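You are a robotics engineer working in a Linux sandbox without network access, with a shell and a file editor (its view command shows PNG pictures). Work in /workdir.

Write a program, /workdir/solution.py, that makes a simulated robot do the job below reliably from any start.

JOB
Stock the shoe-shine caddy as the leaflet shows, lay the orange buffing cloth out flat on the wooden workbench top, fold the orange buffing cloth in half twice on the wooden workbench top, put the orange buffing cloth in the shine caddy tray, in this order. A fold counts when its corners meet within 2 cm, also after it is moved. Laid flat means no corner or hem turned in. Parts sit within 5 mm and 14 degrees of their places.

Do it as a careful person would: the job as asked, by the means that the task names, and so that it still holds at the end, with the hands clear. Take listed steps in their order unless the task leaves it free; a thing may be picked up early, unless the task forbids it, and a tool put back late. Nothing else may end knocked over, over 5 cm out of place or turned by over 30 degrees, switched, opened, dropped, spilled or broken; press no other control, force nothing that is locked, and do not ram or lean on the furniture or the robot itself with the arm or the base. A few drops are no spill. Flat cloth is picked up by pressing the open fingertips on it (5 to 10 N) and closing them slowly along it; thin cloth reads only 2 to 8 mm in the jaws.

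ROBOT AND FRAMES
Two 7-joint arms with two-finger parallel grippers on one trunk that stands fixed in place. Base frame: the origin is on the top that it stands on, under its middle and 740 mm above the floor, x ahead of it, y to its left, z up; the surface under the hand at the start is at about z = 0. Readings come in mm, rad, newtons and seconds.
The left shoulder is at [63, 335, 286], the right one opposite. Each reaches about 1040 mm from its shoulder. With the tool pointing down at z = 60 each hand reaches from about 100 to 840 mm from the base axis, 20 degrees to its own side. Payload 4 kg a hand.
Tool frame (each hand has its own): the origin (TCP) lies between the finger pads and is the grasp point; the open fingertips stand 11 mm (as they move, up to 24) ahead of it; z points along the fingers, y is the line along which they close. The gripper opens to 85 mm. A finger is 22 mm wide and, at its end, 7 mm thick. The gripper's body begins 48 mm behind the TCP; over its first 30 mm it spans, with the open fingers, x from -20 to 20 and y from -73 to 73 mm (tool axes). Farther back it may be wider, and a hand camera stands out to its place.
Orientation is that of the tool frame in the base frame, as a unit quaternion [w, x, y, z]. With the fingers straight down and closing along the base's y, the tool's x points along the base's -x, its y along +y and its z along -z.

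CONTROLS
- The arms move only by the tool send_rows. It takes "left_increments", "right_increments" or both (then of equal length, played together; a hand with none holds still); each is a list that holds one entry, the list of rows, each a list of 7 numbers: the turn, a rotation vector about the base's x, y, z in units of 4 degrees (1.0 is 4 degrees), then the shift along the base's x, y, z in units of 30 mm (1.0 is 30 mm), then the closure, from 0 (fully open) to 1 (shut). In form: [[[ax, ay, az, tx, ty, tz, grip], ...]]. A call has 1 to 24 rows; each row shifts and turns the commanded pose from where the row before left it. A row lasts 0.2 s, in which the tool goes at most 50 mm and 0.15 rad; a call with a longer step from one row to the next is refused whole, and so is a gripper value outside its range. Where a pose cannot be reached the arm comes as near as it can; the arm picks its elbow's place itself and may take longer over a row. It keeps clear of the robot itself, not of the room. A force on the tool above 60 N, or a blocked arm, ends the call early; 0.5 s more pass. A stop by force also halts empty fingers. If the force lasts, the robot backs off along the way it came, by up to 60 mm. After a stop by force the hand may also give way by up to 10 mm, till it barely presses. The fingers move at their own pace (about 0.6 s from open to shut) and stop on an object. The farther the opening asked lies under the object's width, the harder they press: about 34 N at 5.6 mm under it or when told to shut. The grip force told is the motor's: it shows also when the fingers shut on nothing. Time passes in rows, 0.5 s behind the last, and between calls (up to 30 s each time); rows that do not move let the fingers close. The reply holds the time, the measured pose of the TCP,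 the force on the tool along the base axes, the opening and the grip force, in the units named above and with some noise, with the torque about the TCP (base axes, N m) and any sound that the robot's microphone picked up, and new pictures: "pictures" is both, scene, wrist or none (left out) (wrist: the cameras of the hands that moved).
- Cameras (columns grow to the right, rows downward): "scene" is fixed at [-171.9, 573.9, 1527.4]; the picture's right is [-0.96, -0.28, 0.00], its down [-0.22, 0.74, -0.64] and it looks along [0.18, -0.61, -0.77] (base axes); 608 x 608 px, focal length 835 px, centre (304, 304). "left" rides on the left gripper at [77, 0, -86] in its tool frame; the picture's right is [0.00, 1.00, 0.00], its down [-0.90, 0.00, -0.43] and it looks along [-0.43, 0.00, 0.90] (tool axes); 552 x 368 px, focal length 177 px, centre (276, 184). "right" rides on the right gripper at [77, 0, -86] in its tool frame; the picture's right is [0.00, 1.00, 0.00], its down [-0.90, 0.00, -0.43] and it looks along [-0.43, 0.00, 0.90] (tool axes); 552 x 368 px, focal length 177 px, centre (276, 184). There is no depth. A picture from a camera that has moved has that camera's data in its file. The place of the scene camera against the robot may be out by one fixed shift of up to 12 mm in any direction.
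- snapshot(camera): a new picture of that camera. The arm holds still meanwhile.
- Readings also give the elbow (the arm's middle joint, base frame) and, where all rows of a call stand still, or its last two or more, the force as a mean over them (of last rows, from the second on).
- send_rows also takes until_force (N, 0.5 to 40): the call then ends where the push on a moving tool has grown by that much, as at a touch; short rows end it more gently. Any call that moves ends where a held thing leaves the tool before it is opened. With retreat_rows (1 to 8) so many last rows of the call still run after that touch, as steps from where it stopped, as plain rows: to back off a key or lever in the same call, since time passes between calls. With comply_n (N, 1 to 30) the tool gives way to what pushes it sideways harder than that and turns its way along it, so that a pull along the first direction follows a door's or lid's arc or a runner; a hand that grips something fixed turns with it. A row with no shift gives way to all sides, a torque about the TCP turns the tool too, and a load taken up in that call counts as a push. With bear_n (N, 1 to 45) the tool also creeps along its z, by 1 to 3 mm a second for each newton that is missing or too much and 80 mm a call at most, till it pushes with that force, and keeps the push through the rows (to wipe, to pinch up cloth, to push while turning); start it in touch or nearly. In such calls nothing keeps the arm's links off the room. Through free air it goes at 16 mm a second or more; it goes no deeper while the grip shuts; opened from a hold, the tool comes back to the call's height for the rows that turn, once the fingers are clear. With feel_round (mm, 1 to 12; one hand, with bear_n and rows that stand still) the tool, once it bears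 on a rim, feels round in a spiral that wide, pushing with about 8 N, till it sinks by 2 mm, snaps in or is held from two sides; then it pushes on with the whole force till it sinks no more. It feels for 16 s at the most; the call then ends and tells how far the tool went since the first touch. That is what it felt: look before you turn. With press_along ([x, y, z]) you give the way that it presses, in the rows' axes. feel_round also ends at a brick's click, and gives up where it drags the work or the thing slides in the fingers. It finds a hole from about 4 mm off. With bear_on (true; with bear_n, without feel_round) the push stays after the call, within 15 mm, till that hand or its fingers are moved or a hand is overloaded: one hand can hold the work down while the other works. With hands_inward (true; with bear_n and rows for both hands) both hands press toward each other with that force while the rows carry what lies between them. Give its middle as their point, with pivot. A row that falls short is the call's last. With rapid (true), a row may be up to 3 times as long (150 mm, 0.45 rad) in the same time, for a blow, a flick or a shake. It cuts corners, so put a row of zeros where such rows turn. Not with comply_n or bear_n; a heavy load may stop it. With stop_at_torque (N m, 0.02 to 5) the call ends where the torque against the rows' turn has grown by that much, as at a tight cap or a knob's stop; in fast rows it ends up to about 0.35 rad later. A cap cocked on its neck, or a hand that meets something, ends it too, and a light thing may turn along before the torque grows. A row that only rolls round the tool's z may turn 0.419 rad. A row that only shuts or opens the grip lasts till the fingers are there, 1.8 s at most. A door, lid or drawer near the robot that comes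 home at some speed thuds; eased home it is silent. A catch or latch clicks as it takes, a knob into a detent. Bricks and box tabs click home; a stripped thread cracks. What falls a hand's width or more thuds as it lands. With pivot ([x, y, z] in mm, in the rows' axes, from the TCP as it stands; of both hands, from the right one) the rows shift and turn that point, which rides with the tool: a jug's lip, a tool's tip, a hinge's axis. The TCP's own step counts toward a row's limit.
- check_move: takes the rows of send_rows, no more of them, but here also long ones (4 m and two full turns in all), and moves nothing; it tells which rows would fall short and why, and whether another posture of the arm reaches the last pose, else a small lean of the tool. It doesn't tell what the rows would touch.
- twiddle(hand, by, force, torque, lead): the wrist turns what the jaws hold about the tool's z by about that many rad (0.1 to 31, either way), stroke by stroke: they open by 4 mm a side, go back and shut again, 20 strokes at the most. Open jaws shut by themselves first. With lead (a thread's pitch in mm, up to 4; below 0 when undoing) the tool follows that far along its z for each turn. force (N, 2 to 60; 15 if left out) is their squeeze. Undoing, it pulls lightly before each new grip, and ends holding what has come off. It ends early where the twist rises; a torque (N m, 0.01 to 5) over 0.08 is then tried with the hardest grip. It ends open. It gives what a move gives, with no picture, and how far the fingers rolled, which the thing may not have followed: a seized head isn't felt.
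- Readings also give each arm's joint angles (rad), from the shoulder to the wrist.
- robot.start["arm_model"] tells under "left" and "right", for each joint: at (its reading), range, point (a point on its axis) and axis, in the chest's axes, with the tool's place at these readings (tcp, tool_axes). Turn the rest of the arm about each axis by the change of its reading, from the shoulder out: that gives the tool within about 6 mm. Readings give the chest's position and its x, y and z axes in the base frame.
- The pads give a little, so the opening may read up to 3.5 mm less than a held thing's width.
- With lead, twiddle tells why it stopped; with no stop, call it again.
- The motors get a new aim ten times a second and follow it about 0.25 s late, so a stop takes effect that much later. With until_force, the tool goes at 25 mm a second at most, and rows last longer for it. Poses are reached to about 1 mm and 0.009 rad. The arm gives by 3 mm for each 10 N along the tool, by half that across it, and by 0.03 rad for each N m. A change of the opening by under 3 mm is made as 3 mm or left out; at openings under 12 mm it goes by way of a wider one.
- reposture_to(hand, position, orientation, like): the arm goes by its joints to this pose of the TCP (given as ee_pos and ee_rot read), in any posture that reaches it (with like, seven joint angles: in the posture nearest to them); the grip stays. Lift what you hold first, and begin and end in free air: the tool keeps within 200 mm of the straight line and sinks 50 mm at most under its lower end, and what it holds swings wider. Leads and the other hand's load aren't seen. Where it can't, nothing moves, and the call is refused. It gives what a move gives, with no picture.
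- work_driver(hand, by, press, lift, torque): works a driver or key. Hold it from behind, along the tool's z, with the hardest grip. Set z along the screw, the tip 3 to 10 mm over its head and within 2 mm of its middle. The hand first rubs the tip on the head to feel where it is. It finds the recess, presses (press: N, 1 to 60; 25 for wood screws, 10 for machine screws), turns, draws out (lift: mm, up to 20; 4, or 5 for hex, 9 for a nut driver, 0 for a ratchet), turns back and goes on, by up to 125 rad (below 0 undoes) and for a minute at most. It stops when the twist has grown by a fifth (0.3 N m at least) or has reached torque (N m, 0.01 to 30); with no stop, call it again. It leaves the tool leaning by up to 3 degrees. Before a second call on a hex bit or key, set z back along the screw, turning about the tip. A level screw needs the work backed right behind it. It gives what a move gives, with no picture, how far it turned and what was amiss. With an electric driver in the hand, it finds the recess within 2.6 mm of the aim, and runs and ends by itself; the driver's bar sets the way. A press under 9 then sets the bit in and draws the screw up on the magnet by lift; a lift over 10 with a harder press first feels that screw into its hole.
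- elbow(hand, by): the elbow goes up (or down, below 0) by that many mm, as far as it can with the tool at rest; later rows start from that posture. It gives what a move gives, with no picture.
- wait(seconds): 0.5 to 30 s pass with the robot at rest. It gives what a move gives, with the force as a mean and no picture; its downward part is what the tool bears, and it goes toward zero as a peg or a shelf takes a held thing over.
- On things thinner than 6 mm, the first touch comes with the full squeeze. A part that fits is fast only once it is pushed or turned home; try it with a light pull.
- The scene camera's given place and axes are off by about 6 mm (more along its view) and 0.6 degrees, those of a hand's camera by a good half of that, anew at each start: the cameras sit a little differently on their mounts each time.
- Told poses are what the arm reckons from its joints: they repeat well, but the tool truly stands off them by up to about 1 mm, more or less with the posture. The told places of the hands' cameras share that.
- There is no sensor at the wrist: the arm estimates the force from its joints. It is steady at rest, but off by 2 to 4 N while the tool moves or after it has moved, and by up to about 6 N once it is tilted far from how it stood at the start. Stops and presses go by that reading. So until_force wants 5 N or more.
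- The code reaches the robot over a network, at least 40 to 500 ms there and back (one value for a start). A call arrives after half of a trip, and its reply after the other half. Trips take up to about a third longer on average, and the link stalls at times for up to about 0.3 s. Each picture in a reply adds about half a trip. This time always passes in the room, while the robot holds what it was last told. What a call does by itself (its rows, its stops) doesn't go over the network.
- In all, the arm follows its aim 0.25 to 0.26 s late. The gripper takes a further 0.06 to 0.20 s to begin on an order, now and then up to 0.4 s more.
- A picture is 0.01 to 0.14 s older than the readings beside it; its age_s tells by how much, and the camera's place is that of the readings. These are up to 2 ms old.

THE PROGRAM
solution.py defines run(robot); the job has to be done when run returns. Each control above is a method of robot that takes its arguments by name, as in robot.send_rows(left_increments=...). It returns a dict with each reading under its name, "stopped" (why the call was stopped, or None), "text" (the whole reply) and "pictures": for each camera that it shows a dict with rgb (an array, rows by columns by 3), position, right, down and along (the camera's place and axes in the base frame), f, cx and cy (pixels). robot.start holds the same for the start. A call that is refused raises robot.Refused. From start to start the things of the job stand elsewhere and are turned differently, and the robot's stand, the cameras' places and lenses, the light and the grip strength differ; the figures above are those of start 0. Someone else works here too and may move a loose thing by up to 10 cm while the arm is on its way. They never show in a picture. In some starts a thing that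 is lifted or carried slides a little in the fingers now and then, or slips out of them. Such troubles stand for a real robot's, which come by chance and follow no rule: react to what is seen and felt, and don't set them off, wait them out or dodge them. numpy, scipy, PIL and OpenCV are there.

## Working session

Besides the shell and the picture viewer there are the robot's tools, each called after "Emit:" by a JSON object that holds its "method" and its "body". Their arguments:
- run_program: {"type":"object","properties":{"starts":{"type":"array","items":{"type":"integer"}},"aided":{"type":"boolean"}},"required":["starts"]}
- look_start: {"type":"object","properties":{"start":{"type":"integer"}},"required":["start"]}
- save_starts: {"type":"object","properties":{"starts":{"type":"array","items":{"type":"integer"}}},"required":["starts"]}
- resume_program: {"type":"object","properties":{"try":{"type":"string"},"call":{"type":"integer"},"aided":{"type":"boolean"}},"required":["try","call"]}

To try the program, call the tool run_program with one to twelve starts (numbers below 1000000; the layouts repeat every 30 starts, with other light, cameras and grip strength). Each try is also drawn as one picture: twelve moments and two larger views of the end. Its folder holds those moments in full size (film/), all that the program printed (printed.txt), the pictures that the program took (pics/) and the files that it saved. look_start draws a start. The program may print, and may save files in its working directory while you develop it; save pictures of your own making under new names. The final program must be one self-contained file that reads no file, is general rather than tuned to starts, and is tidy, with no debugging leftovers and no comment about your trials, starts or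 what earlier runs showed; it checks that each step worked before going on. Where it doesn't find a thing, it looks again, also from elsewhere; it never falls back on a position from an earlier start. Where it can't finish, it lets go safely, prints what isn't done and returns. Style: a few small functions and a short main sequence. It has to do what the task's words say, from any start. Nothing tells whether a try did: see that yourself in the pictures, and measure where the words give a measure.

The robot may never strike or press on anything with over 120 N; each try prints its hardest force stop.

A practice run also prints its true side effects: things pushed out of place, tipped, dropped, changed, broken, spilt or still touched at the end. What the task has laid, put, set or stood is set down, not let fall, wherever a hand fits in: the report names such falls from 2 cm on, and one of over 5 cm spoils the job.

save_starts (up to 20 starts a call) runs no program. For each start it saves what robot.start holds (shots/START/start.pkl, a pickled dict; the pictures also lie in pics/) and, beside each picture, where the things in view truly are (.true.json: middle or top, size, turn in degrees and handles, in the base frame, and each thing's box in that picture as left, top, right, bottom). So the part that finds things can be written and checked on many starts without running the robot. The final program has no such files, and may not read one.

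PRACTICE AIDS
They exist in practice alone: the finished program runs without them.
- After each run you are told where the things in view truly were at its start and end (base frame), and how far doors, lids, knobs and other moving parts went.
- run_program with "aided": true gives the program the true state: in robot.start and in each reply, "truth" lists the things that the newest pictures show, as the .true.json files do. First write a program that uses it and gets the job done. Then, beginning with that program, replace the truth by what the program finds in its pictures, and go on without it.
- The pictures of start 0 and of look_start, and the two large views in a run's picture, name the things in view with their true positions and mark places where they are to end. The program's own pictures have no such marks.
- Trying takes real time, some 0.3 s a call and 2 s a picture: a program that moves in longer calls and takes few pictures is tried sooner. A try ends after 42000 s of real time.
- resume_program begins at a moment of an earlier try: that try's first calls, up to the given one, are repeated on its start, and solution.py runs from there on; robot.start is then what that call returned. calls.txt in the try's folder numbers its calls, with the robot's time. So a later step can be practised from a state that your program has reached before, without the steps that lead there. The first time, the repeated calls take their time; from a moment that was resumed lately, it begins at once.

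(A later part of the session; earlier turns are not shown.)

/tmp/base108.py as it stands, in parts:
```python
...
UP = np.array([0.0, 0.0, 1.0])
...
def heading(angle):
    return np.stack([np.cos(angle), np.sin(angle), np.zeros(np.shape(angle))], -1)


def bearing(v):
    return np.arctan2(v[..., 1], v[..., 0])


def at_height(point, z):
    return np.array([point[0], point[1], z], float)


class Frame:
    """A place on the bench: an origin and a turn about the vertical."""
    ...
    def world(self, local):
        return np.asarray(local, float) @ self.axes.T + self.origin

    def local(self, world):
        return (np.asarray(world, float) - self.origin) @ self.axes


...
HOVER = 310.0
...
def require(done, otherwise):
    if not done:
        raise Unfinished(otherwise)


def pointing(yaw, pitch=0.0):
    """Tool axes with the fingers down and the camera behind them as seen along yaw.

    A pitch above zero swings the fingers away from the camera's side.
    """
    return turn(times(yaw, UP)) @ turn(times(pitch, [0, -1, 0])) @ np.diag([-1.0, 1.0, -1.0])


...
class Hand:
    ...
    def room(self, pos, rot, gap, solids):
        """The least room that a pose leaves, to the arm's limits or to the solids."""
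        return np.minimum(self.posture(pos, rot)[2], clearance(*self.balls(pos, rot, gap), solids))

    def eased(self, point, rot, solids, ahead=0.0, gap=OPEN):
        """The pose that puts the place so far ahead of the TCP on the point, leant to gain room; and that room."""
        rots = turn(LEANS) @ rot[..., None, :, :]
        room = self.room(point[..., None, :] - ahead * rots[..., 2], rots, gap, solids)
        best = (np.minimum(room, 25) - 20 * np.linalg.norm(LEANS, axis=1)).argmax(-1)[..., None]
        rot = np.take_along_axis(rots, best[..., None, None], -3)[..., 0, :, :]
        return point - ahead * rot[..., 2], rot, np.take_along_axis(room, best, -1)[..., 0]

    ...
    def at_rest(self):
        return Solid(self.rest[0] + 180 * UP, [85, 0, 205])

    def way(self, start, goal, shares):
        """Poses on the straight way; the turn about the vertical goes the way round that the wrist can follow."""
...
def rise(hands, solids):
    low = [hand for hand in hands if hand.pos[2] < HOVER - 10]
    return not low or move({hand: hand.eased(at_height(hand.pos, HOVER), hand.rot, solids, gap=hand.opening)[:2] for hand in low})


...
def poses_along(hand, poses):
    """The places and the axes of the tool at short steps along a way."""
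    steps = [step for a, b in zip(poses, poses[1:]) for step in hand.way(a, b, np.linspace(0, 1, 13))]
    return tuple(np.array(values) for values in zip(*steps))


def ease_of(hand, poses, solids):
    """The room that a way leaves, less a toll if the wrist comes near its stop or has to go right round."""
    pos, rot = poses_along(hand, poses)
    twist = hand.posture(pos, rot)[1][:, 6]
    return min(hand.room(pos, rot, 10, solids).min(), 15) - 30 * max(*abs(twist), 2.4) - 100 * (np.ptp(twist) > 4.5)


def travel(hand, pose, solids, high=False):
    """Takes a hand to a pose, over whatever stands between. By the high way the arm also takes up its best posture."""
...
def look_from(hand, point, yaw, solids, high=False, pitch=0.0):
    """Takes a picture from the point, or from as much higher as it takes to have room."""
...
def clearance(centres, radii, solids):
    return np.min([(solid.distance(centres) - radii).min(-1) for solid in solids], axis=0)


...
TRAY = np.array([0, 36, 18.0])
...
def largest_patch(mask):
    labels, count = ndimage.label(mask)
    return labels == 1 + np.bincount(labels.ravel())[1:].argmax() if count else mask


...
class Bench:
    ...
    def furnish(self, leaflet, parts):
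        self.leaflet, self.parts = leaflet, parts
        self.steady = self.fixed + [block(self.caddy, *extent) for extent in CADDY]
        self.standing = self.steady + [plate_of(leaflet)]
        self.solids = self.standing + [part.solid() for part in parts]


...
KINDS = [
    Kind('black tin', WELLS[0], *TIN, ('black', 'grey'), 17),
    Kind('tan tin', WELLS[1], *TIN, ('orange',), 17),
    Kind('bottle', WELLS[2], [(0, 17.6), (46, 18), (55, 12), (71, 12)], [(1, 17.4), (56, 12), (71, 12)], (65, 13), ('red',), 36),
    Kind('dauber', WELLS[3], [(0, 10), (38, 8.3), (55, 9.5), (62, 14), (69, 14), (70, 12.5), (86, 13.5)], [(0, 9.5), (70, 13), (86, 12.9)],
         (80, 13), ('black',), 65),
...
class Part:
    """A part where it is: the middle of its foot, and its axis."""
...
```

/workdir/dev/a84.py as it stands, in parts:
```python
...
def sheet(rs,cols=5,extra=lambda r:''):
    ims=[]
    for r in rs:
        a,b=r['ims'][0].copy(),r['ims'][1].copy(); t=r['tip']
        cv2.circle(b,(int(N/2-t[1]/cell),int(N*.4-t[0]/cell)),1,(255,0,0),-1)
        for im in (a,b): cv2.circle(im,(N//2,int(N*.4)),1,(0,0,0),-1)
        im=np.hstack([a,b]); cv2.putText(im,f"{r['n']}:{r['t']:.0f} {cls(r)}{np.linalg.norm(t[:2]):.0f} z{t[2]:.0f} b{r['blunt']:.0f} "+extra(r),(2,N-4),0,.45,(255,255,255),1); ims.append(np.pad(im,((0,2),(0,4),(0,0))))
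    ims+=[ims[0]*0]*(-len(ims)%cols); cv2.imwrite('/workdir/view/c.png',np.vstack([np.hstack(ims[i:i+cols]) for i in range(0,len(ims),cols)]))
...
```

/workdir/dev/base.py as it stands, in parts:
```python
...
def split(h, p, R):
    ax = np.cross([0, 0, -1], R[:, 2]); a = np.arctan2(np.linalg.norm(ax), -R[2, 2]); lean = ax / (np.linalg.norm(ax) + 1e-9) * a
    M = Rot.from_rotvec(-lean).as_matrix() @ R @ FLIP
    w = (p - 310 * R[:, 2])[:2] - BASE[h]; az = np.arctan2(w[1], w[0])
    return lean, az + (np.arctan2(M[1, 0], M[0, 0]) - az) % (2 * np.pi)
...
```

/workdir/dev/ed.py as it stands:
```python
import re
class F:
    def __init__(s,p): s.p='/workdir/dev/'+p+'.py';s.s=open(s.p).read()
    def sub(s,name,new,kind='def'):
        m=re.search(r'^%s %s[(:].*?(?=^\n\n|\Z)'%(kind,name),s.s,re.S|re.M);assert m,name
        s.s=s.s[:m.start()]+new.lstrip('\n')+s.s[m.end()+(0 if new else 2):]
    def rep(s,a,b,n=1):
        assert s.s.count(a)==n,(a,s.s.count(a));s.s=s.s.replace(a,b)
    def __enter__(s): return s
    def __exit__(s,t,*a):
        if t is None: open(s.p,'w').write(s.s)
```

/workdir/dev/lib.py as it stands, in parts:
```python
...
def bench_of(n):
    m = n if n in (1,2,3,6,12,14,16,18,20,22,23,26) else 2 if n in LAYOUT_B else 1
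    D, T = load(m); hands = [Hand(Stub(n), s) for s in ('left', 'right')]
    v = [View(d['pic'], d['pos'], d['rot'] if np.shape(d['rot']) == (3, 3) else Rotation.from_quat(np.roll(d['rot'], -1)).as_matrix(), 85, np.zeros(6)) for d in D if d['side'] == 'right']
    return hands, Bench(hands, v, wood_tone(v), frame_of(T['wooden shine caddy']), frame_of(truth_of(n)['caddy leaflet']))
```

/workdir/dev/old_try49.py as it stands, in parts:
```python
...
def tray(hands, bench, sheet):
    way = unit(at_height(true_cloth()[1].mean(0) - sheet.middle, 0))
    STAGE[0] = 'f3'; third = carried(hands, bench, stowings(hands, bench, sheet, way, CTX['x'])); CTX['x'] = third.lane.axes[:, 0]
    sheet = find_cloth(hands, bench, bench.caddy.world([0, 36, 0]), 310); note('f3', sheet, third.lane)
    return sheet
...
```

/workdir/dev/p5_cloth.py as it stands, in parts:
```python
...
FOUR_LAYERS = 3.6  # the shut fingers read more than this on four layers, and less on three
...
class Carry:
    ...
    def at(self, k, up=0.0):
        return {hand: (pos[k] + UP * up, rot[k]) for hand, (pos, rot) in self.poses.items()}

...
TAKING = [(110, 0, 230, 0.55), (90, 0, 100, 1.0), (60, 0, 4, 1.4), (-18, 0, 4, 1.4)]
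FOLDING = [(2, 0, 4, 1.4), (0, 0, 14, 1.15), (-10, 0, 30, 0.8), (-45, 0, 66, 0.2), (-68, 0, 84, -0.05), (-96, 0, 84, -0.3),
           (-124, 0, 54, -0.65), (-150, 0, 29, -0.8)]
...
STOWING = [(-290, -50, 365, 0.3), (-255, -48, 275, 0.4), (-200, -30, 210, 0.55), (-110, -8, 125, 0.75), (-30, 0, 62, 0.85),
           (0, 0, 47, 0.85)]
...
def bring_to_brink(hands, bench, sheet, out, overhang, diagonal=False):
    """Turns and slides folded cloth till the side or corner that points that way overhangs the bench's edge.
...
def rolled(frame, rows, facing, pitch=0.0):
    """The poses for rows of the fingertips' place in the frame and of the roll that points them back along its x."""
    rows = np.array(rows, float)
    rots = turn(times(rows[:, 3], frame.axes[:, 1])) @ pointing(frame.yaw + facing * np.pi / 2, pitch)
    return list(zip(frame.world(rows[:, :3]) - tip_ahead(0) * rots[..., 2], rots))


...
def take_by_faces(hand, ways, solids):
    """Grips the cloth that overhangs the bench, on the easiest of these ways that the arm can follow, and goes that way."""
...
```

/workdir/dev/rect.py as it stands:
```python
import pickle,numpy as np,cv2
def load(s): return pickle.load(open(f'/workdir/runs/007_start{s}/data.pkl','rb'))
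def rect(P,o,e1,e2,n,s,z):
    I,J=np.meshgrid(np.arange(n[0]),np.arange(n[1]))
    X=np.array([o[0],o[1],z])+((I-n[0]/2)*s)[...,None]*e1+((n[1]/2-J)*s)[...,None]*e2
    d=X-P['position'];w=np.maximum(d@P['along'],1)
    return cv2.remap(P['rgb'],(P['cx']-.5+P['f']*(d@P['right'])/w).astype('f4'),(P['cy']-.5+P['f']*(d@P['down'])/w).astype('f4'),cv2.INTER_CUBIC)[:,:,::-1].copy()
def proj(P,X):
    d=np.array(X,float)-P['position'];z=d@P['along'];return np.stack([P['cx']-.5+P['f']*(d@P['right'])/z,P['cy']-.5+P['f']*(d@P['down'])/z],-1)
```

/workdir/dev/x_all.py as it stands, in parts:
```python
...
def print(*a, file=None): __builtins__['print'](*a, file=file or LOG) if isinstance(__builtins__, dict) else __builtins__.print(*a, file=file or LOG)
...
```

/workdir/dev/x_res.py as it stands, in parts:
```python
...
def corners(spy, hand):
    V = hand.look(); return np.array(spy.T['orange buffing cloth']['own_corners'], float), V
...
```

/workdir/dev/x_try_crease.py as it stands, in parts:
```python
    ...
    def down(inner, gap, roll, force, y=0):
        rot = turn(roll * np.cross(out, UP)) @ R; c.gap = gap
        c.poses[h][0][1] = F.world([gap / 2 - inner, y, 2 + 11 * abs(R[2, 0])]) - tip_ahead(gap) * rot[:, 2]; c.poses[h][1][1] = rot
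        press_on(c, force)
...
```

View /tmp/a.png

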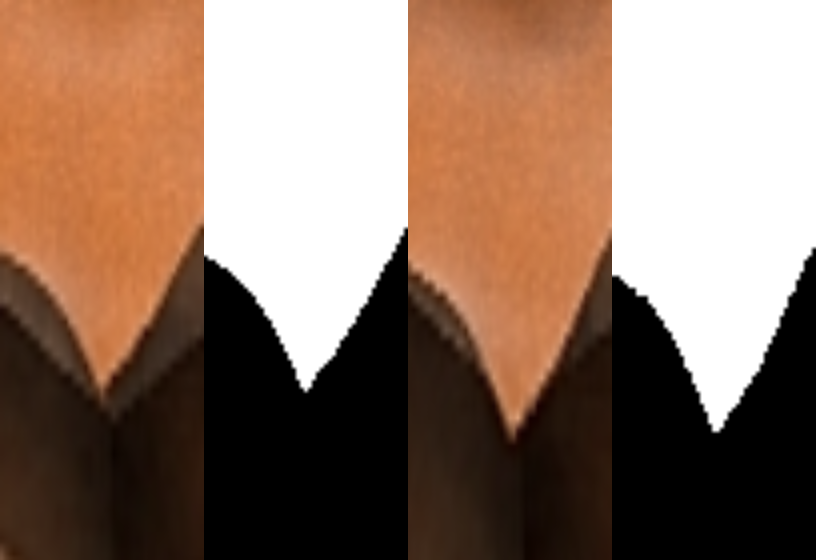

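```bash
cd /workdir/dev; python3 - <<'E'
from ed import F
with F('p5_cloth') as f:
    f.sub('tip_height','''def look_at_tip(hands, bench, sheet, k, level=0):
    """How high a corner stands, told by how much farther out it seems to lie from low down; and how dark and broad it is."""
    frame = Frame(*sheet.corners[k, :2], bearing(sheet.corners[k] - sheet.middle))
    view = look_from(hands[1], frame.world([-90, 0, level + 70]), frame.yaw, bench.solids + [hands[0].at_rest()], pitch=0.45)
    strip = frame.world([[(x, y, level + 3) for y in range(-25, 26)] for x in range(-70, 70)])
    red, yellow, light, _ = cv2.split(view.at((view.tones - bench.wood) * view.free[..., None], strip))
    orange, green = red - 0.3 * yellow, light - red
    cloth = largest_patch((orange > 0.4 * np.median(orange[:20])) & (light > np.median(light[:20]) - 0.55))
    last, (x, y, _), eye = np.flatnonzero(cloth.any(1)).max(initial=0), frame.local(sheet.ring).T, frame.local(view.eye)
    seeming, true = last - 70, (x - np.maximum(abs(y) - 25, 0)).max()
    height = (eye[2] - level) * (seeming - true) / (seeming - eye[0])
    if height < 4:
        return 0, 0, 0
    return height, max(np.median(green[cloth]) - green[last - 7:][cloth[last - 7:]].min(), 0), cloth[last - 12].sum()


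def tip_height(hands, bench, sheet, k):
    """A dark tip stands steeply, and counts as higher. A broad end is no corner, but cloth that has rolled over it."""
    height, dark, breadth = look_at_tip(hands, bench, sheet, k)
    height += 12 * dark
    return height * (breadth <= 13 + height)
''')
    f.rep("FOUR_LAYERS = 3.6  # the shut fingers read more than this on four layers, and less on three","FANNED = 16.0  # a stack of four corners that stands higher than this has come apart\nFOUR_LAYERS = 3.6, 4.5  # what the shut fingers read on four layers: less with a corner missing, more with one turned in")
    f.rep("def bring_to_brink(hands, bench, sheet, out, overhang, diagonal=False):","def bring_to_brink(hands, bench, sheet, out, overhang, aside=0, diagonal=False):")
    f.rep("brink.local(back + length * out)\n","brink.local(back + length * out) - [0, aside, 0]\n")
    f.rep("[(halt, 0, angle), (overhang - length / 2, 0, angle)]","[(halt, aside, angle), (overhang - length / 2, aside, angle)]")
    f.rep("(min(halt, limit), 0, share * angle)","(min(halt, limit), aside, share * angle)")
    f.rep('''    """Takes one end of the strip at the bench's edge and lays it on the other. Returns the packet and the way its loose corners face."""''',
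          '''    """Takes one end of the strip at the bench's edge and lays it on the other. Returns the packet and the way its loose corners face.

    The grip is near the hems, so that the inner corner cannot flop over on the way.
    """''')
    f.rep("hem_side * np.cross(hems, UP), 25)","hem_side * np.cross(hems, UP), 25, aside=18 * (hem_side < 0))")
    f.rep("[(depth - behind - 7, 2 * hem_side, 15, -0.8)], [0, 12 * hem_side, 0, 0])","[(depth - behind - 7, 0, 15, -0.8)], [0, 34 * hem_side, 0, 0])")
    f.rep("    require(take_by_faces(right, ways, bench.solids) and right.gap > FOUR_LAYERS, 'the four corners did not come up together')\n",
          "    require(take_by_faces(right, ways, bench.solids), 'the folded cloth did not come up')\n    require(least < right.gap < most, f'the four corners are {right.gap} mm thick in the fingers')\n")
    f.rep("right.gap > FOUR_LAYERS, 'the folded cloth did not get","right.gap > least, 'the folded cloth did not get")
    f.rep("    right, tray = hands[1], bench.caddy.world(TRAY)\n","    right, tray, (least, most) = hands[1], bench.caddy.world(TRAY), FOUR_LAYERS\n")
    f.rep("'the cloth does not lie neatly in the tray')","""'the cloth does not lie neatly in the tray')
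    height = look_at_tip(hands, bench, packet, np.linalg.norm(packet.corners - down[-1][0], axis=1).argmin(), tray[2])[0]
    rise(hands, bench.solids)
    require(height < FANNED, f'the top corner stands {height:.0f} mm high in the tray')""")
with F('p4b_leaflet') as f:
    f.rep("            if travel(hand, (pos + rot @ [12, 0, -100], rot), bench.solids, high=True) and","            before = hand.eased(pos + rot @ [12, 0, -230], rot, bench.solids, -130, 64)[:2]\n            if travel(hand, before, bench.solids, high=True) and")
E
grep -n "^TRAY" p*.py; cat > c10.py <<'E'
from lib import *
for n in (1,2):
    hands,b=bench_of(n); right=hands[1]
    b.furnish(Frame(*b.caddy.world([170,345,0])[:2],b.caddy.yaw),[Part(k,b.caddy.world(k.well),UP) for k in KINDS])
    print('free',[ (y,round(clearance(b.brink.world([[x,y,5] for x in range(-300,30,10)]),0,b.solids))) for y in (-100,100)])
    for y in (48,42,34,26,-8,-16,-24,-30):
      row=[]
      for behind in (273,294):
       for dy in (-.06,0,.06):
        frame=Frame(*b.brink.world([4,0,0])[:2],b.brink.yaw+dy); depth=21
        rows=np.add(TAKING+FOLDING+[(depth-behind-7,0,15,-.8)],[0,y,0,0]); P=np.where(rows[:,2]>80,.03,.015)
        row.append(max((round(float(ease_of(right,rolled(frame,rows,facing,size*side*P),b.solids))+72),size*side,facing) for size,side,facing in product(range(1,12),(1,-1),(1,-1))))
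      print(n,y,row)
    for a in (135,45,-135,-45):
        F=Frame(*(b.caddy.world(TRAY)+112*heading(b.caddy.yaw+np.radians(a)))[:2],b.caddy.yaw+np.radians(a)); p,r,room=right.eased(F.world([-90,0,88]),pointing(F.yaw,.45),b.solids)
        lane=Frame(*(b.caddy.world(TRAY)+80*heading(F.yaw))[:2],F.yaw); o=right.eased(at_height(p,HOVER),r,b.solids)[:2]
        print(a,'look',round(room),round(right.room(*poses_along(right,[o,(p,r)]),85,b.solids).min()),'stow',[round(ease_of(right,rolled(lane,STOWING,f),b.solids)+72) for f in (1,-1)])
E
python3 c10.py
```

```text
p3_find.py:21:TRAY = np.array([0, 36, 18.0])
free [(-100, 15), (100, 17)]
1 48 [(-7, 11, 1), (4, 11, 1), (5, 11, 1), (-7, 11, 1), (4, 11, 1), (5, 11, 1)]
1 42 [(-2, 11, 1), (9, 11, 1), (10, 11, 1), (-2, 11, 1), (9, 11, 1), (10, 11, 1)]
1 34 [(5, 11, 1), (15, 11, 1), (15, 11, 1), (5, 11, 1), (15, 11, 1), (15, 11, 1)]
1 26 [(11, 11, 1), (15, 11, 1), (15, 11, 1), (11, 11, 1), (15, 11, 1), (15, 11, 1)]
1 -8 [(4, 6, 1), (11, 5, 1), (10, 4, 1), (4, 6, 1), (11, 5, 1), (10, 4, 1)]
1 -16 [(1, 4, 1), (6, 4, 1), (5, 3, 1), (1, 4, 1), (6, 4, 1), (5, 3, 1)]
1 -24 [(-3, 3, 1), (1, 3, 1), (0, 2, 1), (-3, 3, 1), (1, 3, 1), (0, 2, 1)]
1 -30 [(-5, 2, 1), (-2, 2, 1), (-3, 1, 1), (-5, 2, 1), (-2, 2, 1), (-3, 1, 1)]Traceback (most recent call last):
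  File "/workdir/dev/c10.py", line 17, in <module>
    print(a,'look',round(room),round(right.room(*poses_along(right,[o,(p,r)]),85,b.solids).min()),'stow',[round(ease_of(right,rolled(lane,STOWING,f),b.solids)+72) for f in (1,-1)])
                   ~~~~~^^^^^^
TypeError: type numpy.ndarray doesn't define __round__ method
```

```bash
cd /workdir; ls dev | head -100; cat dev/c10.py
```

```text
a41.py
a42.py
a57.py
a58.py
a59.py
a60.py
a61.py
a62.py
a63.py
a64.py
a70.py
a71.py
a72.py
a73.py
a74.py
a75.py
a76.py
a77.py
a80.py
a81.py
a82.py
a83.py
a84.py
a85.py
a86.py
a87.py
a88.py
a89.py
a90.py
a91.py
a92.py
a93.py
a94.py
a95.py
a96.py
a97.py
a98.py
a99.py
a_corner.py
a_peek.py
a_tips.py
a_tips2.py
a_tips3.py
b01.py
b02.py
b03.py
b04.py
b05.py
b06.py
b07.py
b08.py
b09.py
b10.py
b11.py
b12.py
b13.py
b14.py
b15.py
b16.py
b17.py
b18.py
b19.py
b20.py
base.py
c01.py
c02.py
c03.py
c04.py
c05.py
c06.py
c07.py
c08.py
c09.py
c10.py
chain.py
chain2.py
clean060.py
clean071.py
clean072.py
clean077.py
e1.py
e2.py
e3.py
e4.py
e5.py
e6.py
e7.py
e70.py
e71.py
e72.py
e73.py
e74.py
e75.py
e8.py
e9.py
ed.py
emb.py
ex.sh
fin.py
fin72.py
from lib import *
for n in (1,2):
    hands,b=bench_of(n); right=hands[1]
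    b.furnish(Frame(*b.caddy.world([170,345,0])[:2],b.caddy.yaw),[Part(k,b.caddy.world(k.well),UP) for k in KINDS])
    print('free',[ (y,round(clearance(b.brink.world([[x,y,5] for x in range(-300,30,10)]),0,b.solids))) for y in (-100,100)])
    for y in (48,42,34,26,-8,-16,-24,-30):
      row=[]
      for behind in (273,294):
       for dy in (-.06,0,.06):
        frame=Frame(*b.brink.world([4,0,0])[:2],b.brink.yaw+dy); depth=21
        rows=np.add(TAKING+FOLDING+[(depth-behind-7,0,15,-.8)],[0,y,0,0]); P=np.where(rows[:,2]>80,.03,.015)
        row.append(max((round(float(ease_of(right,rolled(frame,rows,facing,size*side*P),b.solids))+72),size*side,facing) for size,side,facing in product(range(1,12),(1,-1),(1,-1))))
      print(n,y,row)
    for a in (135,45,-135,-45):
        F=Frame(*(b.caddy.world(TRAY)+112*heading(b.caddy.yaw+np.radians(a)))[:2],b.caddy.yaw+np.radians(a)); p,r,room=right.eased(F.world([-90,0,88]),pointing(F.yaw,.45),b.solids)
        lane=Frame(*(b.caddy.world(TRAY)+80*heading(F.yaw))[:2],F.yaw); o=right.eased(at_height(p,HOVER),r,b.solids)[:2]
        print(a,'look',round(room),round(right.room(*poses_along(right,[o,(p,r)]),85,b.solids).min()),'stow',[round(ease_of(right,rolled(lane,STOWING,f),b.solids)+72) for f in (1,-1)])
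```

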